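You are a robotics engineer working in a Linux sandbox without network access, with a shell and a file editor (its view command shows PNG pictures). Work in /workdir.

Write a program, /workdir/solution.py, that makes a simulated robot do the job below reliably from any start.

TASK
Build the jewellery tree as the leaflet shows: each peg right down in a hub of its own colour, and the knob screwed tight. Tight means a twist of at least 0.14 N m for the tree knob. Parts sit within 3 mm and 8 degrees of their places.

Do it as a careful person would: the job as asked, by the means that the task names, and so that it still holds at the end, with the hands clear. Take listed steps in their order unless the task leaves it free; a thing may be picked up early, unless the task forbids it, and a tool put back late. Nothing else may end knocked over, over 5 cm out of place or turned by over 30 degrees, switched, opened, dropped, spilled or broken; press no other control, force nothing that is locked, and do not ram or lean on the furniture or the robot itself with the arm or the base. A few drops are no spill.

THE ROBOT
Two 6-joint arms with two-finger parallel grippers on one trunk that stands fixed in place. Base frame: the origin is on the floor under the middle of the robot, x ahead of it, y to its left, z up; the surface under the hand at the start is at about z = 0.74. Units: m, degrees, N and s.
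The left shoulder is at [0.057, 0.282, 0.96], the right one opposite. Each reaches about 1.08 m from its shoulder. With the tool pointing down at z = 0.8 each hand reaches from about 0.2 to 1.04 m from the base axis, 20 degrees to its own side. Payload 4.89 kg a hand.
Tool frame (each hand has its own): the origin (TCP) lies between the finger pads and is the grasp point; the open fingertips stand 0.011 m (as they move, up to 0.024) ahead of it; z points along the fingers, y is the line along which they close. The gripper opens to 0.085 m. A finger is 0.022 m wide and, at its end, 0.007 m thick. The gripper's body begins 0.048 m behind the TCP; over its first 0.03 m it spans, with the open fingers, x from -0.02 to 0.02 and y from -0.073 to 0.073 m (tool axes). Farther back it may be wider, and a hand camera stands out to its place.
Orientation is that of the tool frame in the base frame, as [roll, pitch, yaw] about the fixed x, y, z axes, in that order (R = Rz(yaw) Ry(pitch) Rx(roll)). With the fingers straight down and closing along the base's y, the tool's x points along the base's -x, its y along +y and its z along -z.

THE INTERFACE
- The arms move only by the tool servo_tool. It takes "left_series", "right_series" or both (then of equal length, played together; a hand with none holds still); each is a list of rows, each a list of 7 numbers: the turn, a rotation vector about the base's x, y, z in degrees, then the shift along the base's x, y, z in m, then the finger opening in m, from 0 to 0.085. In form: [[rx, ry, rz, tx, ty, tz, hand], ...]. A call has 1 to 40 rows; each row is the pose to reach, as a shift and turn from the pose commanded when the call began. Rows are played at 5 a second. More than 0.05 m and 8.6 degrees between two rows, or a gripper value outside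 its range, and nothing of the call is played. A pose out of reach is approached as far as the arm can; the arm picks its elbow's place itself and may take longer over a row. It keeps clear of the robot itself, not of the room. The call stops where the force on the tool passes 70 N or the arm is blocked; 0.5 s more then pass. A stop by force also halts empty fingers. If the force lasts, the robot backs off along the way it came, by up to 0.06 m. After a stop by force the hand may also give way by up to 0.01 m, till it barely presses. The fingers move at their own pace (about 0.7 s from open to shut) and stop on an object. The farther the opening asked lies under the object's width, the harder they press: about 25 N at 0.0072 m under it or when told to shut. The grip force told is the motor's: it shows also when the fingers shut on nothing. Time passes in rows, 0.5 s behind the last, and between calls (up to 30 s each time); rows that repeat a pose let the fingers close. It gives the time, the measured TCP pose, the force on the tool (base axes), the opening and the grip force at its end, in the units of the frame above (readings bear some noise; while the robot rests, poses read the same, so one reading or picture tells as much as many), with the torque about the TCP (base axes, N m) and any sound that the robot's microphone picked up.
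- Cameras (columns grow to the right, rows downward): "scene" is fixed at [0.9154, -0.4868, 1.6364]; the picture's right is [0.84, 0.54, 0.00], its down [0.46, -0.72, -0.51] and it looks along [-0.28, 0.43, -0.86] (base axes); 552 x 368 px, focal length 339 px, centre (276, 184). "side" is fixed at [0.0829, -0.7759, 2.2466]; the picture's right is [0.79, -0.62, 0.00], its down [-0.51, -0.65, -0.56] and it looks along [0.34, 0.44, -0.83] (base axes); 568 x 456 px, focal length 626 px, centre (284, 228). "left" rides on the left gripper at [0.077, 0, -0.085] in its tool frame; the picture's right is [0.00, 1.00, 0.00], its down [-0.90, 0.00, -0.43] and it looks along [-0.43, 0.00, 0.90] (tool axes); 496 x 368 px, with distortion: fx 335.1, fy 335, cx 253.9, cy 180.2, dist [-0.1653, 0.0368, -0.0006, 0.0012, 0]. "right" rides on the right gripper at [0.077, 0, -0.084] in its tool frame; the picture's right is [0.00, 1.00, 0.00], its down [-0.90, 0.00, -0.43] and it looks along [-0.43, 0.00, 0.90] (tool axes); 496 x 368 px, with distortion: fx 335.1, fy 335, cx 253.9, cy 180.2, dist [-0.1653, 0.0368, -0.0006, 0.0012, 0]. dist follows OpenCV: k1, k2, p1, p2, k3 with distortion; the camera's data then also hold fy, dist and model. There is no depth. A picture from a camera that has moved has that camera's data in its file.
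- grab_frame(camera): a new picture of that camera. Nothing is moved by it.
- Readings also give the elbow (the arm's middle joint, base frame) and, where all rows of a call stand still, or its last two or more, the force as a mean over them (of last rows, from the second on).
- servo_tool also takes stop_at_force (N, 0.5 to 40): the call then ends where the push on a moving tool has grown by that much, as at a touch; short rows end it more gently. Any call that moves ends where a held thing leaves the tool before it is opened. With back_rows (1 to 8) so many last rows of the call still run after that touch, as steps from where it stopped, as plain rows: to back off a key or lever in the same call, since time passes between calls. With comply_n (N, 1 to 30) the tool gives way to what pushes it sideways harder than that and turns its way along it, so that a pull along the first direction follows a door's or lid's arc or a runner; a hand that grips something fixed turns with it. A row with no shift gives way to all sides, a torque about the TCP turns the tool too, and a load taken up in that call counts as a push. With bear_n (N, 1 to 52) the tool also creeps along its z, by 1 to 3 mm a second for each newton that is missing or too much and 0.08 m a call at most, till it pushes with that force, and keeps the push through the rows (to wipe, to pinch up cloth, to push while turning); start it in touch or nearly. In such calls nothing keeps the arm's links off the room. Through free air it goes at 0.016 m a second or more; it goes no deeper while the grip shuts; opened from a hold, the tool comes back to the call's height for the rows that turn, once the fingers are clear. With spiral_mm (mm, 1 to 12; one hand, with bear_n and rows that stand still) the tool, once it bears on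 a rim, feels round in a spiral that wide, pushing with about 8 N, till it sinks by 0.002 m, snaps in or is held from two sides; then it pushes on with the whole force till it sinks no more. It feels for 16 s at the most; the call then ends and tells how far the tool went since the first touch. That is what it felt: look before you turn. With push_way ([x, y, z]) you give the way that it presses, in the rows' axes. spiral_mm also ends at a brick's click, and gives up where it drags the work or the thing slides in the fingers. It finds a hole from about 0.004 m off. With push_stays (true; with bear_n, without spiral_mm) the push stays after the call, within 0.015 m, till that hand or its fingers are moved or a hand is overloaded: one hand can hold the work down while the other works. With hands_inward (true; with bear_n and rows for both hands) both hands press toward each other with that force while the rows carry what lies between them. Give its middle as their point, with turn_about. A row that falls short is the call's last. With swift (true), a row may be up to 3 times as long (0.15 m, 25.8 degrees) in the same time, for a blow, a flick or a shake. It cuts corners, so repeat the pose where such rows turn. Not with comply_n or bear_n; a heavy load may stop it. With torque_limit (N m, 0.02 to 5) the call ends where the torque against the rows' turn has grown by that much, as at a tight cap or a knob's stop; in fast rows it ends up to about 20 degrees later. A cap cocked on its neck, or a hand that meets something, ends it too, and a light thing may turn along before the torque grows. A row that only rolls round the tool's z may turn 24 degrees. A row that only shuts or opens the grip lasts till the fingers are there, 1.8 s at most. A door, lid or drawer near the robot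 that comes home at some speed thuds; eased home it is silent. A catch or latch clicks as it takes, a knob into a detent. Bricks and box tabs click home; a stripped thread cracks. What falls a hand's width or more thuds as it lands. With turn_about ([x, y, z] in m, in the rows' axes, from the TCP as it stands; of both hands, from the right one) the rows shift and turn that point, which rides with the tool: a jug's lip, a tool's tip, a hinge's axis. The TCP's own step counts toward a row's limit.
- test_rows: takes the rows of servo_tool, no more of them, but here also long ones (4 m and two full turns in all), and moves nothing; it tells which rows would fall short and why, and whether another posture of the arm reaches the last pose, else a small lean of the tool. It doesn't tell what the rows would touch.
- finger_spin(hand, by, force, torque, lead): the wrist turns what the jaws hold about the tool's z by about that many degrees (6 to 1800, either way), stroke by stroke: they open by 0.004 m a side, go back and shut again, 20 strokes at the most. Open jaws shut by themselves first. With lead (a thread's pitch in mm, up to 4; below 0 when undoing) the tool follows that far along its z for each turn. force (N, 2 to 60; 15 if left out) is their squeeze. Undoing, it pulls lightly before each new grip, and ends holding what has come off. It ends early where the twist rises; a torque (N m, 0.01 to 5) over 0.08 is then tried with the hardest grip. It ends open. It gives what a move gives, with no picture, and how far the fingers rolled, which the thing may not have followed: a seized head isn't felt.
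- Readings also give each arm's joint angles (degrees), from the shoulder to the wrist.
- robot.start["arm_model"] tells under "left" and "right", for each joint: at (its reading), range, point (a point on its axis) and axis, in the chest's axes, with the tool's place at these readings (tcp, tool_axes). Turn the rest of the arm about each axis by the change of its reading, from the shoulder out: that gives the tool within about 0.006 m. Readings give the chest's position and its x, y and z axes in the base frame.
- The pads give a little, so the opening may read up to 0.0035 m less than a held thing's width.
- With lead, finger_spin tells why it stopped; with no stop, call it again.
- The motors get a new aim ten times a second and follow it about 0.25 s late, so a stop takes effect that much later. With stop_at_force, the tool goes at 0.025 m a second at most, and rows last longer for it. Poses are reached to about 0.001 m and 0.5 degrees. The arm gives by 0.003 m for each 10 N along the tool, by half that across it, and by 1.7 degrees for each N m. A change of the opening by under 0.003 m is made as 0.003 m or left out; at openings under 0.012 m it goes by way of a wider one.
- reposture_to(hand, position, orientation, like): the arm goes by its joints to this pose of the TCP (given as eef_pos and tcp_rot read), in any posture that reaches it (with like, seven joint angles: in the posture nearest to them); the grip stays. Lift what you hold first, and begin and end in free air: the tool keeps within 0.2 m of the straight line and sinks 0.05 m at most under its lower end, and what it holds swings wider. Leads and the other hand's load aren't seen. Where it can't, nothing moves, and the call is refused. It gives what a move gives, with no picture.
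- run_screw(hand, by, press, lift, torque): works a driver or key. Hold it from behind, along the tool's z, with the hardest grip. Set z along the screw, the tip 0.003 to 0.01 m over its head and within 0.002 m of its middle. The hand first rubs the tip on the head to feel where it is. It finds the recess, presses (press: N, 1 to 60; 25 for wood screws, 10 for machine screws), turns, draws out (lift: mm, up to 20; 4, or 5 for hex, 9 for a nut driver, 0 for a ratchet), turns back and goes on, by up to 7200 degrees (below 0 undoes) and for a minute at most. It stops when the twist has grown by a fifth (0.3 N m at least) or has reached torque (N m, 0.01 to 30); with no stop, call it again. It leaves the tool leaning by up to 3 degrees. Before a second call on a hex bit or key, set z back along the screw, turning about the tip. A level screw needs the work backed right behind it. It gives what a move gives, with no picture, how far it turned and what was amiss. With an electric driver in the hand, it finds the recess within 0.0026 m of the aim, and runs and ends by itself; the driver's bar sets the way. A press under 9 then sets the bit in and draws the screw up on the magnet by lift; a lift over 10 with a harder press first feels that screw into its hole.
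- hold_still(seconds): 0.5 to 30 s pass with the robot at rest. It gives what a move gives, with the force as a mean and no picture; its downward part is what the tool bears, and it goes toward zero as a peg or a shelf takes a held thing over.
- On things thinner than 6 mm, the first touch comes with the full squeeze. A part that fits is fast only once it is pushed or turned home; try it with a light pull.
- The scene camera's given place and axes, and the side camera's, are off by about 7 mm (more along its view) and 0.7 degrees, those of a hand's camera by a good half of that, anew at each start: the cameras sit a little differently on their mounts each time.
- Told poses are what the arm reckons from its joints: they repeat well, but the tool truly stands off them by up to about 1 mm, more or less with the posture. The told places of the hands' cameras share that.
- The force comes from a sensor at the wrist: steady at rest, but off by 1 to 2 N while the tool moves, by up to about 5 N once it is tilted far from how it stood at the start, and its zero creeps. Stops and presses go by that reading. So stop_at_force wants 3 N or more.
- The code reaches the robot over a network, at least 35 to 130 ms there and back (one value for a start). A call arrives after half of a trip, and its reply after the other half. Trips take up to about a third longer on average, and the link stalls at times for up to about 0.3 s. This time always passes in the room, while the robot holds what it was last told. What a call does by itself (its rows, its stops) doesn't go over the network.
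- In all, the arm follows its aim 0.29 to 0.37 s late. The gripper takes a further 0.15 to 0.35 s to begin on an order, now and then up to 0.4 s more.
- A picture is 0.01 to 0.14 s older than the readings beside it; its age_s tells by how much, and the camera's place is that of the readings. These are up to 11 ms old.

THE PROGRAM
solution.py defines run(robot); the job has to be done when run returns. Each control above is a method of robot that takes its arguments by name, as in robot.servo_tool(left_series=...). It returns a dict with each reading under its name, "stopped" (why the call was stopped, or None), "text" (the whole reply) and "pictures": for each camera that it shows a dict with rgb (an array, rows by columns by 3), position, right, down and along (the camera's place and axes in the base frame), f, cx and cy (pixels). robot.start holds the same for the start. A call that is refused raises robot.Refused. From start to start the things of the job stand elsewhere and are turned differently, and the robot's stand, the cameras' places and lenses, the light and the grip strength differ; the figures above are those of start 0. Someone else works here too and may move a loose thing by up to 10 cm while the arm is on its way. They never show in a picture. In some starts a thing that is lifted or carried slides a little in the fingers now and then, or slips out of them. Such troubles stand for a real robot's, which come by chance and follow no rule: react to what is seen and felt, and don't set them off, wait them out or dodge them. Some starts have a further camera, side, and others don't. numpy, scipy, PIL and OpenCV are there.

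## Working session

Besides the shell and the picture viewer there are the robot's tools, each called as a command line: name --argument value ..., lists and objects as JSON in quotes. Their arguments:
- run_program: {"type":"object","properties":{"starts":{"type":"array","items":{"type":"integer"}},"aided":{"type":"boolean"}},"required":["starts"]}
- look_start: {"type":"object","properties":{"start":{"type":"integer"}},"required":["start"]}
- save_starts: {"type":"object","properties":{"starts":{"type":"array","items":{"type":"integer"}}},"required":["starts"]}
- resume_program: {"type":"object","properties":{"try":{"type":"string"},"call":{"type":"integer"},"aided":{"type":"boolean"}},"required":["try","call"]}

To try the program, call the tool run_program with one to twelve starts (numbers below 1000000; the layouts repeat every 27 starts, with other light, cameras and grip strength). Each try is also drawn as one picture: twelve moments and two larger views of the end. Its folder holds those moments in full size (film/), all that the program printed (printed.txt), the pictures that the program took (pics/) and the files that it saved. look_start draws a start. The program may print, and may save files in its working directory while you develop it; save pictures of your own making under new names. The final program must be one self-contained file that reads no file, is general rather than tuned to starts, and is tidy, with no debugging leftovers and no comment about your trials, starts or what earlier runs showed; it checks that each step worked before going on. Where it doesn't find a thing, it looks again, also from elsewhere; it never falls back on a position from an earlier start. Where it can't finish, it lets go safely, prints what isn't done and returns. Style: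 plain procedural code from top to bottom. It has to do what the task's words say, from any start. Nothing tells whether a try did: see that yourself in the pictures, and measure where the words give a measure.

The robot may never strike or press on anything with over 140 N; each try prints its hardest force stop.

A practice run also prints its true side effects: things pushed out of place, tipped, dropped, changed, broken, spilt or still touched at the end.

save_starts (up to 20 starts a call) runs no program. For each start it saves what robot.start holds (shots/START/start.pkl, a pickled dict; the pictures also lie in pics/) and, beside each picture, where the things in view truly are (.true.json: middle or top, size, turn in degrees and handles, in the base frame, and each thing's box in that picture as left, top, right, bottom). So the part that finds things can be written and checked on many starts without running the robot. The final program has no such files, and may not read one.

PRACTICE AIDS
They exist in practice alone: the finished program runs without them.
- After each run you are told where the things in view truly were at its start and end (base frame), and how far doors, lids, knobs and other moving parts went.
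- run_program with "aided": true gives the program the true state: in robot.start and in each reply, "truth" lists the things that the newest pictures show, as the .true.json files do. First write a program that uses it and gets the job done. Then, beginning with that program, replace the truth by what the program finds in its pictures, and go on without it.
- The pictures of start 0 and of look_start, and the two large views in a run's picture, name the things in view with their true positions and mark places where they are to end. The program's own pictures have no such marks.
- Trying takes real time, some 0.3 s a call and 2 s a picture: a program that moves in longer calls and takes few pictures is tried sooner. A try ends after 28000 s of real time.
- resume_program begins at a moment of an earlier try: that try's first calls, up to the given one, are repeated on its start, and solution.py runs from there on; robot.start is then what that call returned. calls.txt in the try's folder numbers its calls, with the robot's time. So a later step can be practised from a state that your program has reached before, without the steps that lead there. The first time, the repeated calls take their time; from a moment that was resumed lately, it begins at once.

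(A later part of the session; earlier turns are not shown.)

```bash
cd /workdir && cat src/p3* src/p4*
```

```text
# ---------------------------------------------------------------- the arms and hands

HANDS = ('left', 'right')
SHOULDER = np.array([0.06, -0.42, 0.96])                # the right arm; the left one is its mirror image
UPPER_ARM, FOREARM, WRIST_OFFSET, WRIST_LINK, TOOL_LENGTH = 0.425, 0.392, 0.134, 0.1, 0.242
JOINT_LOW = np.array([-100, -40, 14, -50, 18, -173.5])
JOINT_HIGH = np.array([100, 100, 150, 255, 162, 173.5])
MIRROR = dict(left=np.array([1.0, -1.0, 1.0, 1.0]), right=np.ones(4))
OPEN = 0.085
PAD_HALF_WIDTH = 0.011


def fingertip(gap):
    """How far the fingertips stand ahead of the TCP at this opening."""
    return 0.024 - 0.013 * (gap / OPEN) ** 2.2


@functools.cache
def hand_shape(gap):
    """The solids of a hand in its tool frame."""
    g, tip = gap / 2, fingertip(gap)
    solids = [block((0, 0, -0.075), (0.015, 0.022, 0.027)), block((0, 0, -0.085), (0.015, 0.042, 0.015)),
              cone((0, 0, -0.1), (0, 0, -0.2), 0.0375), block((-0.042, 0, -0.101), (0.012, 0.017, 0.019)),
              block((0.081, 0, -0.099), (0.013, 0.013, 0.013), turn(Y, -25)),
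              cone((0.037, 0, -0.122), (0.07, 0, -0.107), 0.005)]
    for side in (-1, 1):
        solids += [block((0, side * (g + 0.0036), tip - 0.01875), (PAD_HALF_WIDTH, 0.0036, 0.01875)),
                   block((0, side * (g + 0.0098), tip - 0.023), (0.0075, 0.0037, 0.017))]
        inner, outer = (g + 0.008, tip - 0.042), (g + 0.0265, tip - 0.05)
        knuckle = (0.056 + 0.16 * g, -0.062 - 0.56 * g)
        for a, b, width in (((0.013, -0.077), inner, 0.018), (inner, outer, 0.0135),
                            (outer, knuckle, 0.012), (knuckle, (0.031, -0.083), 0.009)):
            a, b = np.array([0, side * a[0], a[1]]), np.array([0, side * b[0], b[1]])
            along = unit(b - a)
            solids.append(block((a + b) / 2, (width, 0.0065, norm(b - a) / 2 + 0.005), np.c_[X, np.cross(along, X), along]))
    return solids


@functools.cache
def hand_beads(gap):
    return beads(hand_shape(gap))


def mirrored(hand, T):
    return T * np.outer(MIRROR[hand], MIRROR[hand])


def dot(a, b):
    return (a * b).sum(-1)


def arm_axes(q1):
    zero = np.zeros_like(q1)
    return np.c_[np.cos(q1), np.sin(q1), zero], np.c_[-np.sin(q1), np.cos(q1), zero]


def in_plane(outward, angle):
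    return np.sin(angle)[:, None] * outward + np.cos(angle)[:, None] * Z


def joints_for(hand, poses):
    """Joint angles for a series of tool poses, with the elbow up; NaN where one is out of reach."""
    T = mirrored(hand, np.reshape(poses, (-1, 4, 4)))
    tool_x, tool_z = T[:, :3, 0], T[:, :3, 2]
    wrist = T[:, :3, 3] - TOOL_LENGTH * tool_z - SHOULDER
    with np.errstate(invalid='ignore'):
        q1 = np.arctan2(wrist[:, 1], wrist[:, 0]) - np.arcsin(WRIST_OFFSET / norm(wrist[:, :2], axis=1))
        outward, inward = arm_axes(q1)
        lean = (np.arctan2(dot(tool_z, outward), tool_z[:, 2]) % (2 * np.pi)) - np.pi / 2
        link = in_plane(outward, lean)
        r, z = dot(wrist - WRIST_LINK * link, outward), (wrist - WRIST_LINK * link)[:, 2]
        q3 = np.arccos((r * r + z * z - UPPER_ARM ** 2 - FOREARM ** 2) / (2 * UPPER_ARM * FOREARM))
        q2 = np.arctan2(r, z) - np.arctan2(FOREARM * np.sin(q3), UPPER_ARM + FOREARM * np.cos(q3))
        q6 = np.arctan2(dot(tool_x, np.cross(link, tool_z)), -dot(tool_x, link))
        q = np.degrees(np.c_[q1, q2, q3, q2 + q3 + np.pi / 2 - lean, np.arccos(dot(tool_z, inward)), q6])
    q[~((q > JOINT_LOW) & (q < JOINT_HIGH)).all(1)] = np.nan
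    return q


def arm_pose(hand, joints):
    """For a series of joint angles: the tool poses, the balls that fill the arm, and their radii."""
    q1, q2, q3, q4, q5, q6 = np.radians(np.reshape(joints, (-1, 6))).T
    outward, inward = arm_axes(q1)
    lean = q2 + q3 - q4 + np.pi / 2
    link = in_plane(outward, lean)
    elbow = SHOULDER + UPPER_ARM * in_plane(outward, q2)
    bend = elbow + FOREARM * in_plane(outward, q2 + q3)
    knee = bend + WRIST_OFFSET * inward
    wrist = knee + WRIST_LINK * link
    tool_z = np.sin(q5)[:, None] * in_plane(outward, lean + np.pi / 2) + np.cos(q5)[:, None] * inward
    tool_x = np.sin(q6)[:, None] * np.cross(link, tool_z) - np.cos(q6)[:, None] * link
    T = np.tile(np.eye(4), (len(q1), 1, 1))
    T[:, :3] = np.stack([tool_x, np.cross(tool_z, tool_x), tool_z, wrist + TOOL_LENGTH * tool_z], -1)
    limbs = ((elbow, bend, 12, 0.048), (SHOULDER + 0.138 * inward, elbow + 0.138 * inward, 8, 0.068),
             (elbow, elbow + 0.138 * inward, 3, 0.068), (bend - 0.015 * inward, knee, 6, 0.05),
             (knee - 0.025 * link, wrist, 5, 0.048), (wrist - 0.025 * tool_z, wrist + 0.05 * tool_z, 4, 0.046))
    centres = np.concatenate([np.linspace(a, b, n, axis=1) for a, b, n, _ in limbs], 1)
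    return mirrored(hand, T), centres * MIRROR[hand][:3], np.concatenate([[r] * n for _, _, n, r in limbs])


# ---------------------------------------------------------------- what is known, and moving

link = {}           # the robot's interface
arms = {}           # per hand: measured pose, joints, opening and force; its camera; what it holds
things = []         # each has a kind, a pose and a place: 'table', 'tree', or the hand that holds it
furniture = []      # solids that never move
ROOMY = 0.05        # clearances are not told apart beyond this
PARKED = dict(left=frame(pointing(0), (0.45, 0.5, 1.12)), right=frame(pointing(0), (0.45, -0.5, 1.12)))


class Trouble(Exception):
    """A step went wrong; it can be tried again after a new look."""


def the(kind):
    return next(t for t in things if t['kind'] == kind)


def loose(kind):
    return [t for t in things if t['kind'] == kind and t['place'] == 'table']


def fitted(kind):
    return [t for t in things if t['kind'] == kind and t['place'] == 'tree']


def forget(*gone):
    things[:] = [t for t in things if not any(t is g for g in gone)]


def take_readings(reply):
    for hand in HANDS:
        axes = Rotation.from_euler('xyz', reply[hand + '_tcp_rot'], degrees=True).as_matrix()
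        arms[hand].update(pose=frame(axes, reply[hand + '_eef_pos']), gap=reply[hand + '_finger_gap'],
                          joints=np.delete(reply[hand + '_joint angles'], 2),
                          force=np.array(reply.get(hand + '_mean force', reply[hand + '_ft_force'])))
        if arms[hand]['held']:
            arms[hand]['held']['pose'] = arms[hand]['pose'] @ arms[hand]['held']['in hand']


def clearance(hand, joints, gap, load=None, skip=(), parked=True):
    """For a series of joint angles: how far arm, hand and load stay from all else, with the other arm parked or not."""
    joints = np.reshape(joints, (-1, 6))
    room = np.full(len(joints), -1.0)
    reached = ~np.isnan(joints[:, 0])
    if not reached.any():
        return room
    T, limb, limb_radius = arm_pose(hand, joints[reached])
    tool = hand_beads(round(gap, 3))
    tool = np.c_[tool[:, :3], tool[:, 3] + 0.06 * (norm(tool[:, :3], axis=1) - 0.035).clip(0, 0.12)]
    if load:
        b = shape_beads(load['kind'])
        tool = np.r_[tool, np.c_[apply(load['in hand'], b[:, :3]), b[:, 3]]]
    P = np.concatenate([limb, tool[:, :3] @ T[:, :3, :3].transpose(0, 2, 1) + T[:, None, :3, 3]], 1)
    radius = np.r_[limb_radius + 0.007, tool[:, 3]]
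    least = np.minimum(P[..., 2] - TABLE - radius, ROOMY).min(1)
    least = np.minimum(least, (0.72 - np.abs(P[..., 1]) - radius).min(1))
    least = np.minimum(least, P[:, len(limb_radius):, 0].min(1) - 0.2)

    other = 'left' if hand == 'right' else 'right'
    other_tool, other_limb, other_radius = arm_pose(other, joints_for(other, PARKED[other]) if parked else arms[other]['joints'])
    coarse = radius > 0.016
    for centres, radii, mine in ((other_limb, other_radius + 0.03, coarse),
                                 (apply(other_tool[0], [[(0, 0, -0.05), (0, 0, -0.12)]]), np.full(2, 0.13), coarse),
                                 (limb[:, :12], limb_radius[:12], coarse & (np.arange(len(radius)) >= len(limb_radius)))):
        apart = norm(P[:, mine, None] - centres[:, None], axis=-1) - radius[mine, None] - radii
        least = np.minimum(least, apart.min((1, 2)))

    low, high = (P - radius[:, None]).min(1) - ROOMY, (P + radius[:, None]).max(1) + ROOMY
    obstacles = [(np.eye(4), [s], s['a'], np.abs(s['R']) @ s['half']) for s in furniture]
    obstacles += [(t['pose'], shape(t['kind']), middle(t), np.abs(t['pose'][:3, :3]) @ bounds(t['kind'])[1])
                  for t in things if t['place'] not in HANDS and not any(t is s for s in skip)]
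    for pose, solids, centre, half in obstacles:
        rows = np.flatnonzero(((centre + half > low) & (centre - half < high)).all(1))
        if len(rows):
            i, j = np.nonzero((np.abs(P[rows] - centre) - half).max(2) < radius + least[rows, None].clip(0))
            np.minimum.at(least, rows[i], distance(solids, apply(inverse(pose), P[rows[i], j])) - radius[j])
    room[reached] = least
    return room


def between(A, B, steps):
    """Poses along the straight way from A to B, without A."""
    swing = turn_of(B[:3, :3] @ A[:3, :3].T)
    return np.array([frame(turn(swing, f) @ A[:3, :3], A[:3, 3] + f * (B - A)[:3, 3])
                     for f in np.arange(1, steps + 1) / steps])


def play(hand, poses, opening=None, **limits):
    """Moves the hand through the poses. Tells whether one of the limits ended the move."""
    arm = arms[hand]
    arm['opening'] = arm['opening'] if opening is None else opening
    poses = list(poses)
    while poses:
        rows = []
        while poses and len(rows) < 40:
            swing = turn_of(poses[0][:3, :3] @ arm['pose'][:3, :3].T)
            if rows and norm(swing) > 160:
                break
            rows.append([float(v) for v in (*swing, *(poses.pop(0) - arm['pose'])[:3, 3], arm['opening'])])
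        reply = link['robot'].servo_tool(**{hand + '_series': rows}, **limits)
        take_readings(reply)
        check_hold(hand, reply)
        if reply['stopped'] and not (limits and 'as was asked' in reply['stopped']):
            raise Trouble(f'the {hand} arm stopped: {reply["stopped"]}')
        if reply['stopped']:
            return True
    return False


def check_hold(hand, reply):
    held = arms[hand]['held']
    if held and ('left the tool' in (reply['stopped'] or '') or arms[hand]['gap'] < 0.65 * WIDTH[family(held['kind'])]):
        arms[hand]['held'] = None
        if held['kind'] == 'foot':
            held.update(place='tree', pose=frame(turn(Z, bearing(held['pose'][:3, 0])), (*held['pose'][:2, 3], TABLE)))
        else:
            forget(held)
        raise Trouble(f'the {held["kind"]} slipped out of the {hand} hand')


def glide(hand, goal, step=0.01, rest=0, **limits):
    """A straight move."""
    start = arms[hand]['pose']
    steps = max(norm((goal - start)[:3, 3]) / step, norm(turn_of(goal[:3, :3] @ start[:3, :3].T)) / min(400 * step, 7), 1)
    return play(hand, [*between(start, goal, math.ceil(steps))] + [goal] * rest, **limits)


def settle_at(hand, goal, within):
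    """A short straight move, corrected until the measured pose is the goal."""
    for _ in range(3):
        if norm((goal - arms[hand]['pose'])[:3, 3]) > within:
            glide(hand, goal, step=0.008, rest=1)


def set_fingers(hand, opening):
    play(hand, [arms[hand]['pose']] * 2, opening)


def find_path(hand, goal):
    """The quickest clear way to a pose through a handful of stepping poses, as rows to play."""
    arm = arms[hand]
    gap = arm['gap'] if arm['held'] else arm['opening']
    rod = next((t['pose'][:3, 3] for t in things if t['kind'] == 'foot'), np.zeros(3))
    stones = [goal, PARKED[hand]]
    for end in (arm['pose'], goal):
        away = unit((apply(end, (0, 0, -0.04)) - rod) * (1, 1, 0))
        ways = [up * Z + out * away for up in (0, 0.04, 0.1, 0.18, 0.28) for out in (0, 0.06, 0.15) if up or out]
        ways += [-back * end[:3, 2] for back in (0.03, 0.08)]
        stones += [shifted(end, way) for way in ways]
        for pull in (0, 0.12, 0.25):
            spot = end[:3, 3] + pull * unit(PARKED[hand][:3, 3] - end[:3, 3])
            stones += [frame(pointing(bearing(np.cross(end[:3, 1], Z))), (*spot[:2], z)) for z in (0.95, 1.13)]
    nodes = np.r_[[arm['joints']], joints_for(hand, stones)]
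    room = clearance(hand, nodes, gap, arm['held'], parked=False)
    if room[1] < 0:
        return None
    nodes = nodes[(room > 0.012) | (np.arange(len(nodes)) < 2)]
    sweep = np.abs(nodes[:, None] - nodes[None]) @ np.radians([0.8, 0.7, 0.5, 0.3, 0.25, 0.1])
    cost, legs = sweep + 0.08, {}
    for _ in range(250):
        length, before = dijkstra(cost, indices=0, return_predecessors=True)
        if np.isinf(length[1]):
            return None
        route = [1]
        while route[0] != 0:
            route.insert(0, before[route[0]])
        for a, b in itertools.pairwise(route):
            if (a, b) not in legs:
                joints = np.linspace(nodes[a], nodes[b], 2 + int(sweep[a, b] / 0.015))
                free, T = clearance(hand, joints, gap, arm['held'], parked=False), arm_pose(hand, joints)[0]
                near_ends = [r - 0.002 + 0.2 * norm((T - end)[:, :3, 3], axis=1) for r, end in zip(room, (arm['pose'], goal))]
                if (free < np.minimum(np.minimum(*near_ends), 0.015)).any():
                    cost[a, b] = 0
                    break
                legs[a, b] = paced(hand, joints, T, free)
        else:
            return [T for leg in itertools.pairwise(route) for T in legs[leg]]
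    return None


def paced(hand, joints, T, free):
    """Spaces the rows of a leg: slow where there is little room, and with a halt at its end."""
    step = np.clip(0.9 * np.minimum(free[1:], free[:-1]), 0.01, 0.04)
    swing = norm(turn_of(T[1:, :3, :3] @ T[:-1, :3, :3].transpose(0, 2, 1)), axis=1)
    time = np.r_[0, np.cumsum(np.maximum(norm(np.diff(T[:, :3, 3], axis=0), axis=1) / step, swing / np.minimum(300 * step, 7.5)))]
    ticks = np.r_[np.linspace(0, time[-1], math.ceil(time[-1]) + 1)[1:], time[-1]]
    return arm_pose(hand, np.stack([np.interp(ticks, time, q) for q in joints.T], 1))[0]


def travel(hand, goal):
    """A planned move. The other arm is parked first."""
    for mover, pose in [(h, PARKED[h]) for h in HANDS if h != hand] + [(hand, goal)]:
        if mover == hand or norm((arms[mover]['pose'] - pose)[:3, 3]) > 0.02:
            rows = find_path(mover, pose)
            if rows is None:
                raise Trouble(f'no clear way for the {mover} arm')
            play(mover, rows)
    link['busy'] = hand
```

```bash
cd /workdir && cat src/p5* src/p6*
```

```text
# ---------------------------------------------------------------- pictures

PAINT = dict(dish=('yellow', 0.4, 3), spacer=('yellow', 0.24, 3), knob=('yellow', 0.17, 0.6), foot=('light', 0, 9), square=('light', 0, 9),
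             teal=('teal', 0.25, 3), pink=('pink', 0.2, 3), yellow=('yellow', 0.45, 3))     # plane, least and most
ON_TABLE = np.diag([0.02, 0.02, 0.0002, 0.2, 0.2, 20])      # how far a fit may shift and turn a thing
TILTED = np.diag([0.02, 0.02, 0.0002, 12, 12, 20])
ANYWHERE = np.diag([0.02, 0.02, 0.01, 12, 12, 20])
MOUNT_SLACK = np.array([0.005] * 3 + [0.5] * 3)
VIEW_SLACK = np.array([0.0004] * 3 + [0.04] * 3)


def make_view(hand, picture):
    """A hand camera's picture, with its lens, its told place and a plane for each colour of the kit."""
    arm = arms[hand]
    axes = Rotation.from_matrix(np.array([picture['right'], picture['down'], picture['along']]).T).as_matrix()
    rgb = cv2.GaussianBlur(np.asarray(picture['rgb'], np.float32), (0, 0), 0.6)
    logs = np.log(cv2.GaussianBlur(rgb, (0, 0), 0.6) + 8)
    tint = logs[..., [0, 2]] - logs[..., 1:2]
    red, blue = np.moveaxis(tint - np.median(tint[norm(tint, axis=2) < 0.2], 0), 2, 0)
    planes = dict(teal=(-red).clip(0), pink=(red + blue.clip(None, 0)).clip(0), yellow=(red.clip(None, 0) - blue).clip(0),
                  light=logs.min(2))
    lens = np.array([[picture['f'], 0, picture['cx']], [0, picture.get('fy', picture['f']), picture['cy']], [0, 0, 1]])
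    return dict(hand=hand, rgb=rgb, planes=planes, lens=lens, dist=np.array(picture.get('dist', np.zeros(5)), float),
                told=frame(axes, picture['position']), tool=arm['pose'], gap=round(arm['gap'], 3), error=np.zeros(6))


def take_view(hand):
    return make_view(hand, link['robot'].grab_frame(camera=hand)['pictures'][hand])


def camera_of(view):
    return view['told'] @ nudge(arms[view['hand']]['mount error'] + view['error'])


def pixels(view, C):
    """Where points given in the camera's frame show in the picture."""
    x, y = (np.clip(C[..., k] / np.maximum(C[..., 2], 1e-3), -1.5, 1.5) for k in (0, 1))
    k1, k2, p1, p2, k3 = view['dist']
    r2 = x * x + y * y
    gain = 1 + r2 * (k1 + r2 * (k2 + r2 * k3))
    bent = np.stack([x * gain + 2 * p1 * x * y + p2 * (r2 + 2 * x * x), y * gain + p1 * (r2 + 2 * y * y) + 2 * p2 * x * y], -1)
    return bent * np.diag(view['lens'])[:2] + view['lens'][:2, 2]


def project(view, P):
    return pixels(view, apply(inverse(camera_of(view)), P))


def rays(view, uv):
    xy = cv2.undistortPointsIter(np.reshape(uv, (-1, 1, 2)).astype(float), view['lens'], view['dist'], None, None, (3, 20, 1e-6))
    return unit(np.c_[xy.reshape(-1, 2), np.ones(len(xy))])


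def in_picture(view, uv, rim=4):
    return ((uv > rim) & (uv < np.array(view['rgb'].shape[1::-1]) - 1 - rim)).all(-1)


def sample(image, uv):
    if image.ndim == 3:
        return np.stack([sample(image[..., k], uv) for k in range(image.shape[2])], -1)
    return map_coordinates(image, uv.reshape(-1, 2)[:, ::-1].T, order=1, mode='nearest').reshape(uv.shape[:-1])


def hidden(view, P, skip=None):
    """Which points lie behind the hand, the furniture or a known thing other than skip."""
    eye = camera_of(view)[:3, 3]
    dirs, far = unit(P - eye), norm(P - eye, axis=1)
    behind = np.zeros(len(P), bool)
    screens = [(view['tool'], hand_shape(view['gap'])[6:], -0.001), (np.eye(4), furniture, 0)]
    for t in things:
        o = middle(t) - eye
        if t is not skip and ((o @ o - (dirs @ o) ** 2) < norm(bounds(t['kind'])[1]) ** 2).any():
            screens.append((t['pose'], shape(t['kind']), 0))
    for pose, solids, shrink in screens:
        behind |= ray_depth(solids, apply(inverse(pose), eye), dirs @ pose[:3, :3], shrink) < far - 0.001
    return behind


def outline(view, thing):
    """The edges of a thing that this view should show: points, pixels, outward normals, and which bound it."""
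    solids, camera = shape(thing['kind']), camera_of(view)
    T = inverse(camera) @ thing['pose']
    eye = inverse(T)[:3, 3]
    P, tangent = contours(solids, eye)
    uv = pixels(view, apply(T, P))
    shown = in_picture(view, uv) & (ray_depth(solids, eye, unit(P - eye), 0.0001) > norm(P - eye, axis=1) - 0.001)
    if not shown.any():
        return None
    C, uv = apply(T, P[shown]), uv[shown]
    normal = unit(pixels(view, apply(T, (P + 1e-4 * tangent)[shown])) - uv)[:, ::-1] * (1, -1)
    beside = rays(view, np.r_[uv + 2 * normal, uv - 2 * normal])
    ahead, back = np.isfinite(ray_depth(solids, eye, beside @ T[:3, :3])).reshape(2, -1)
    normal[ahead & ~back] *= -1
    free = ~hidden(view, apply(camera, beside * np.tile(norm(C, axis=1), 2)[:, None]), thing).reshape(2, -1).any(0)
    return dict(C=C[free], uv=uv[free], normal=normal[free], outer=(ahead != back)[free]) if free.any() else None


def find_edges(view, line, reach):
    """For each point of an outline: how many pixels off the nearest strong edge lies, and its strength."""
    steps = np.arange(-reach - 1, reach + 1.01, 0.25)
    along = line['normal'][:, ::-1] * (1, -1)
    across = line['uv'][:, None] + steps[:, None] * line['normal'][:, None]
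    profile = sample(view['rgb'], np.array([across + k * along[:, None] for k in (-0.7, 0.7)])).mean(0)
    rise = profile[:, 6:] - profile[:, :-6]
    grey = rise.mean(2)
    power = np.sqrt(grey ** 2 + 2 * ((rise - grey[..., None]) ** 2).sum(2))
    before, here, after, steps = power[:, :-2], power[:, 1:-1], power[:, 2:], steps[4:-4]
    peaks = here * (here >= before) * (here > after)
    i, k = np.arange(len(here)), np.argmax(peaks * np.exp(-0.5 * (steps / reach) ** 2), 1)
    fine = (before - after)[i, k] / np.minimum((before - 2 * here + after)[i, k], -1e-6)
    return steps[k] + 0.125 * fine.clip(-1, 1), peaks[i, k]


def fit(views, subjects, slack, reaches=(6, 4, 2.5, 2), calibrate=False):
    """Moves the subjects, and with calibrate the cameras, until their outlines lie on the views' edges."""
    starts = [(t['pose'], middle(t)) for t in subjects]
    first, count = slack.shape[1] * len(subjects), 6 * (len(HANDS) + len(views)) * calibrate
    z = np.zeros(first + count)
    if calibrate:
        z[first:] = np.r_[np.ravel([arms[h]['mount error'] / MOUNT_SLACK for h in HANDS]),
                          np.ravel([v['error'] / VIEW_SLACK for v in views])]
    for reach in reaches:
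        slopes, offsets, weights = [np.zeros((0, len(z)))], [[]], [[]]
        for (i, view), (j, thing) in itertools.product(enumerate(views), enumerate(subjects)):
            line = outline(view, thing)
            if line is None:
                continue
            offset, strength = find_edges(view, line, reach)
            C, camera = line['C'], camera_of(view)
            G = np.stack([dot(pixels(view, C + 1e-5 * e) - line['uv'], line['normal']) for e in (X, Y, Z)], 1) / 1e-5
            W, J = G @ camera[:3, :3].T, np.zeros((len(C), len(z)))
            J[:, j * slack.shape[1]:(j + 1) * slack.shape[1]] = np.c_[W, np.radians(np.cross(apply(camera, C) - middle(thing), W))] @ slack
            if calibrate:
                for k, size in ((HANDS.index(view['hand']), MOUNT_SLACK), (len(HANDS) + i, VIEW_SLACK)):
                    J[:, first + 6 * k:first + 6 * k + 6] = -np.c_[G, np.radians(np.cross(C, G))] * size
            slopes.append(J)
            offsets.append(offset)
            weights.append((strength / 14).clip(0, 1) ** 2)
        J, offset, weight = np.concatenate(slopes), np.concatenate(offsets), np.concatenate(weights)
        step = np.zeros_like(z)
        for scale in np.geomspace(reach, 0.25 * reach, 5):
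            Jw = J.T * (weight / (1 + ((offset - J @ step) / scale) ** 2) ** 2 / (0.5 * reach) ** 2)
            step = np.linalg.solve(Jw @ J + np.eye(len(z)), Jw @ offset - z)
        z += step
        for thing, (pose, pivot), own in zip(subjects, starts, z[:first].reshape(len(subjects), -1)):
            thing['pose'] = shifted(nudge(slack @ own) @ shifted(pose, -pivot), pivot)
        if calibrate:
            for hand, own in zip(HANDS, z[first:].reshape(-1, 6)):
                arms[hand]['mount error'] = own * MOUNT_SLACK
            for view, own in zip(views, z[first:].reshape(-1, 6)[len(HANDS):]):
                view['error'] = own * VIEW_SLACK


def support(views, thing):
    """For all points of a thing's outlines: whether it lies on an edge, has the right colour inside, and bounds it."""
    plane, least, most = PAINT[thing['kind'].split()[0]]
    rows = [np.zeros((0, 3))]
    for view in views:
        line = outline(view, thing)
        if line is None or not line['outer'].any():
            continue
        zoom = max(1, 0.2 / line['C'][:, 2].mean())
        offset, strength = find_edges(view, line, 1.75 * zoom)
        on_edge = (strength > 5) / (1 + (offset / (1.2 * zoom)) ** 4)
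        inside, outside = (sample(view['planes'][plane], line['uv'] + k * zoom * line['normal']) for k in (-2.2, 2.2))
        level = np.percentile(inside[line['outer']], 60)
        if thing['kind'] in ('dish', 'spacer'):
            inside = np.maximum(inside, level)          # brass glints white in places
        painted = (inside - outside > 0.15 * level) * (least < level < most) | (plane == 'light')
        rows.append(np.c_[on_edge, painted, line['outer']])
    on_edge, painted, outer = np.concatenate(rows).T
    return on_edge, painted, outer > 0


def agreement(views, thing):
    """How well the views bear out a thing's silhouette and its inner edges, and how many points they show."""
    on_edge, painted, outer = support(views, thing)
    return (on_edge * painted)[outer].sum() / max(outer.sum(), 1), on_edge[~outer].sum() / ((~outer).sum() + 10), outer.sum()


def evidence(views, thing):
    """The points that speak for a pose less those against it, and the share of the silhouette that is borne out."""
    on_edge, painted, outer = support(views, thing)
    bounding = (on_edge * (0.7 + 0.3 * painted))[outer]
    return (bounding - 0.5).sum() + 0.5 * (on_edge - 0.4)[~outer].sum(), bounding.sum() / (len(bounding) + 2)


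def fit_well(views, thing, slack, enough=0.7):
    """Fits one thing from several beginnings and keeps the best, with a liking for small moves. Gives its score."""
    start, pivot, best = thing['pose'], middle(thing), (-np.inf, 0, None)
    beginnings = [(np.zeros(slack.shape[1]), reaches) for reaches in ((4, 2.5, 2), (8, 5, 3, 2), (14, 9, 6, 4, 2.5, 2))]
    beginnings += [(z * (1 + k / 12), (12, 8, 5, 3, 2, 2)) for k, z in enumerate(np.random.default_rng(0).normal(size=(36, slack.shape[1])))]
    for k, (z, reaches) in enumerate(beginnings):
        if k % 6 == 3 and best[1] > enough:
            break
        thing['pose'] = shifted(nudge(slack @ z) @ shifted(start, -pivot), pivot)
        fit(views, [thing], slack, reaches)
        fit(views, [thing], 0.5 * slack, (2, 2))
        z = np.linalg.pinv(slack) @ np.r_[middle(thing) - pivot, turn_of(thing['pose'][:3, :3] @ start[:3, :3].T)]
        worth, score = evidence(views, thing)
        best = max(best, (worth - 2 * math.log1p(z @ z), score, thing['pose']), key=lambda b: b[0])
    thing['pose'] = best[2]
    return best[1]


# ---------------------------------------------------------------- finding things

CELL = 0.002
GRID = np.stack(np.meshgrid(np.arange(0.3, 1.2, CELL), np.arange(-0.7, 0.7, CELL), indexing='ij'), -1)
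KIT = {'foot': 1, 'dish': 1, **{c + ' hub': 1 for c in TIERS}, 'knob': 1, **{c + ' peg': 4 for c in TIERS}, 'spacer': 3}


def top_map(view, plane, height):
    """A colour plane as it would lie on the grid at this height, and which cells the picture covers."""
    uv = project(view, np.dstack([GRID, np.full(GRID.shape[:2], height)])).astype(np.float32)
    return cv2.remap(view['planes'][plane], uv, None, cv2.INTER_LINEAR, borderMode=cv2.BORDER_REPLICATE), in_picture(view, uv)


def bright_shape(views, height, outlines):
    """Which of these flat outlines (points, inward normals) has the most light inside its edge, and where."""
    slopes, cover = np.zeros((2, *GRID.shape[:2]), np.float32), 1
    for view in views:
        light, covered = top_map(view, 'light', height)
        slope = np.array(np.gradient(cv2.GaussianBlur(light, (0, 0), 1.2)))
        slopes += covered * slope / (norm(slope, axis=0) + 0.025)
        cover = cover + covered
    best = (-1, 0, None)
    for k, (P, inward) in enumerate(outlines):
        half = int(np.abs(P).max() / CELL) + 2
        kernels = np.zeros((2, 2 * half + 1, 2 * half + 1), np.float32)
        kernels[(slice(None), *(half + np.round(P / CELL).astype(int)).T)] = inward.T / len(P)
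        match = sum(cv2.filter2D(np.float32(s / np.maximum(cover - 1, 1)), -1, kernel, borderType=cv2.BORDER_CONSTANT)
                    for s, kernel in zip(slopes, kernels))
        best = max(best, (match.max(), k, tuple(GRID.reshape(-1, 2)[match.argmax()])))
    return best


def foot_guess(views):
    P = circle(np.zeros(3), Z, FOOT_RADIUS, 120)[0][:, :2]
    match, _, spot = bright_shape(views, TABLE + HEIGHT['foot'], [(P, -unit(P))])
    return [dict(kind='foot', pose=frame(p=(*spot, TABLE)), place='table')] if match > 0.25 else []


@functools.cache
def rests(kind):
    """The ways a thing can lie on the table, each with the middle of its thickest place over the origin."""
    sort = family(kind)
    turns = dict(dish=[np.eye(3), turn(Y, 180)], spacer=[np.eye(3), turn(Y, 90)], knob=[np.eye(3), turn(Y, 90)], peg=[turn(Y, 90), turn(Y, 88.3)],
                 hub=[np.eye(3), turn(Y, 180), turn(Y, 90) @ turn(Z, 45 - SOCKET_BEARING.get(kind.split()[0], 0))])[sort]
    b = shape_beads(kind)
    thickest = b[b[:, 3].argmax(), :3] if sort == 'peg' else bounds(kind)[0]
    poses = [frame(R, (*-(R @ thickest)[:2], TABLE - (b[:, :3] @ R[2] - b[:, 3]).min())) for R in turns]
    if sort == 'peg':
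        poses[0][2, 3] = TABLE + RACK_HEIGHT
    return [(T, apply(T, thickest)[2]) for T in poses]


@functools.cache
def core_and_halo(kind, rest):
    """Points just inside and just outside a resting thing."""
    T, height = rests(kind)[rest]
    P = np.stack(np.meshgrid(np.arange(-0.12, 0.06, 0.0025), np.arange(-0.06, 0.06, 0.0025), [height]), -1).reshape(-1, 3)
    d = distance(shape(kind), apply(inverse(T), P))
    return [Q[::1 + len(Q) // 70] for Q in (P[(d < -0.001) & (d > -0.007)], P[(d > 0.002) & (d < 0.005)])]


def guesses(view, kind):
    """Rough poses at which blobs of the right colour and size might be this kind of thing."""
    if kind == 'foot':
        return foot_guess([view])
    plane, least, _ = PAINT[kind.split()[0]]
    radius = dict(dish=0.046, hub=0.024, knob=0.014, spacer=0.012, peg=0.008)[family(kind)] / CELL
    image, covered = top_map(view, plane, TABLE + 0.015)
    image = np.minimum(image, 2.2 * least)
    blobs = cv2.GaussianBlur(image, (0, 0), 0.55 * radius) - cv2.GaussianBlur(image, (0, 0), 1.3 * radius)
    spots = GRID[(blobs == cv2.dilate(blobs, np.ones((5, 5)))) & (blobs > 0.22 * least) & covered]
    spots = np.c_[spots, np.full(len(spots), TABLE + 0.015)]
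    eye, found = camera_of(view)[:3, 3], []
    for spot, (k, (T, height)) in itertools.product(spots[~hidden(view, spots)], enumerate(rests(kind))):
        spot = (eye + (spot - eye) * (height - eye[2]) / (spot[2] - eye[2])) * (1, 1, 0)
        spun = family(kind) == 'hub' or abs(T[2, 2]) < 0.5
        swings = Rotation.from_euler('z', np.arange(0, 360 if spun else 1, 3)[:, None], degrees=True).as_matrix()
        inside, outside = (np.minimum(sample(view['planes'][plane], project(view, spot + P @ swings.transpose(0, 2, 1))), 2.2 * least).mean(1)
                           for P in core_and_halo(kind, k))
        best = np.argmax(inside - outside)
        if inside[best] > 0.8 * least and outside[best] < 0.8 * inside[best]:
            found.append(dict(kind=kind, pose=frame(swings[best], spot) @ T, place='table', score=(inside - outside)[best]))
    return sorted(found, key=lambda t: -t['score'])[:5 * KIT[kind] + 2]


def leaflet_guess(views):
    """The leaflet's lower edge is the one bright straight edge of its length on the table."""
    along = np.arange(-0.3, 0.3, 2 * CELL)
    sign = np.where(np.abs(along) < LEAFLET_WIDTH / 2, 1.4, -1.4)[:, None]
    yaws = np.arange(-25, 25.1, 1.0)
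    match, k, spot = bright_shape(views, TABLE, [(np.outer(along, heading(a + 90)[:2]), sign * heading(a)[:2]) for a in yaws])
    return dict(kind='leaflet', pose=frame(turn(Z, yaws[k]), (*spot, TABLE)), place='table', score=match)


def missing(kind):
    return KIT[kind] - sum(t['kind'] == kind for t in things)


def rate(views, thing):
    """Notes on a thing how well it fits the views; the rank settles rivalries for one blob."""
    thing['score'], inner, points = agreement(views, thing)
    thing['rank'] = thing['score'] + (0.04 * racked(thing) if family(thing['kind']) == 'peg' else 0.3 * inner) - 3 / (points + 1)
    return thing['score'] if points > 25 else 0.0


def sightings(views, kind, slack=ON_TABLE):
    """Candidates for a kind of thing, each fitted to the one view that suggested it, the best first."""
    found = []
    for view in views:
        for thing in guesses(view, kind):
            fit([view], [thing], slack, (5, 3))
            if rate([view], thing) > 0.45:
                found.append({**thing, 'view': view})
    return sorted(found, key=lambda t: -t['rank'])


def taken(thing):
    """Whether a known thing fills the place of a candidate, or one of its kind explains its blob."""
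    P = shape_beads(thing['kind'])
    P, radius, eye = apply(thing['pose'], P[P[:, 3] > 0, :3]), P[P[:, 3] > 0, 3], camera_of(thing['view'])[:3, 3]
    for known in things:
        back, solids = inverse(known['pose']), shape(known['kind'])
        if (distance(solids, apply(back, P)) < radius - 0.0035).mean() > 0.15:
            return True
        if known['kind'] == thing['kind'] and np.isfinite(ray_depth(solids, apply(back, eye), unit(P - eye) @ back[:3, :3].T)).mean() > 0.5:
            return True
    return False


def distinct(candidates):
    kept = []
    for thing in candidates:
        if not any(norm(middle(thing) - middle(t)) < 0.004 and thing['pose'][:3, 2] @ t['pose'][:3, 2] > 0.99 for t in kept):
            kept.append(thing)
    return kept


def propped(views, kind):
    """Candidates that lie on or against something else."""
    found = []
    for thing in distinct([t for t in sightings(views, kind, TILTED) if not taken(t)])[:8]:
        ray = camera_of(thing['view'])[:3, 3] - middle(thing)
        for lift in (0, 0.012, 0.024):
            found.append({**thing, 'pose': shifted(thing['pose'], lift * ray / ray[2]), 'propped': True})
            fit(views, found[-1:], ANYWHERE, (8, 5, 3, 2, 2))
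    return found


def find(views, kind, anywhere=False):
    """Adds the things of a kind that the views show and that are not yet known."""
    rivals = distinct([t for t in sightings(views, kind) if not taken(t)])
    for thing in rivals:
        fit(views, [thing], ON_TABLE, (4, 2.5, 2))
    rivals += propped(views, kind) if anywhere else []
    for thing in sorted([t for t in rivals if rate(views, t) > 0.55], key=lambda t: 0.06 * ('propped' in t) - t['rank']):
        if missing(kind) and not taken(thing):
            things.append(thing)


def racked(peg):
    return abs(middle(peg)[2] - TABLE - RACK_HEIGHT) < 0.002 and abs(peg['pose'][2, 2]) < 0.02


def place_rack(colour):
    """A rack lies under its four pegs, as long as they are all there."""
    pegs = [t for t in loose(colour + ' peg') if racked(t)]
    if len(pegs) == 4 and all(norm(middle(a) - middle(b)) < 0.14 for a, b in itertools.combinations(pegs, 2)):
        centre, along = np.mean([middle(t) for t in pegs], 0), np.sum([t['pose'][:3, 2] for t in pegs], 0)
        forget(*loose(colour + ' rack'))
        things.append(dict(kind=colour + ' rack', pose=frame(turn(Z, bearing(along)), (*centre[:2], TABLE)), place='table'))


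def calibrate(views):
    """Works out how the hand cameras really sit, from the upright things of which there is only one."""
    for kind in [k for k, count in KIT.items() if count == 1]:
        best = [[t for t in sightings([view], kind) if t['pose'][2, 2] > 0.9][:1] for view in views]
        seen = [t for ts in best for t in ts]
        if seen:
            spots = np.array([t['pose'][:3, 3] for t in seen])
            near = norm(spots[:, None] - spots, axis=2) < 0.03
            k = np.argmax((near + 0.01 * np.eye(len(seen))) @ [t['score'] - 0.45 for t in seen])
            things.append({**seen[k], 'pose': frame(seen[k]['pose'][:3, :3], spots[near[k]].mean(0))})
    fit(views, things, ON_TABLE, (14, 10, 7, 5, 3), calibrate=True)
    things.clear()
```

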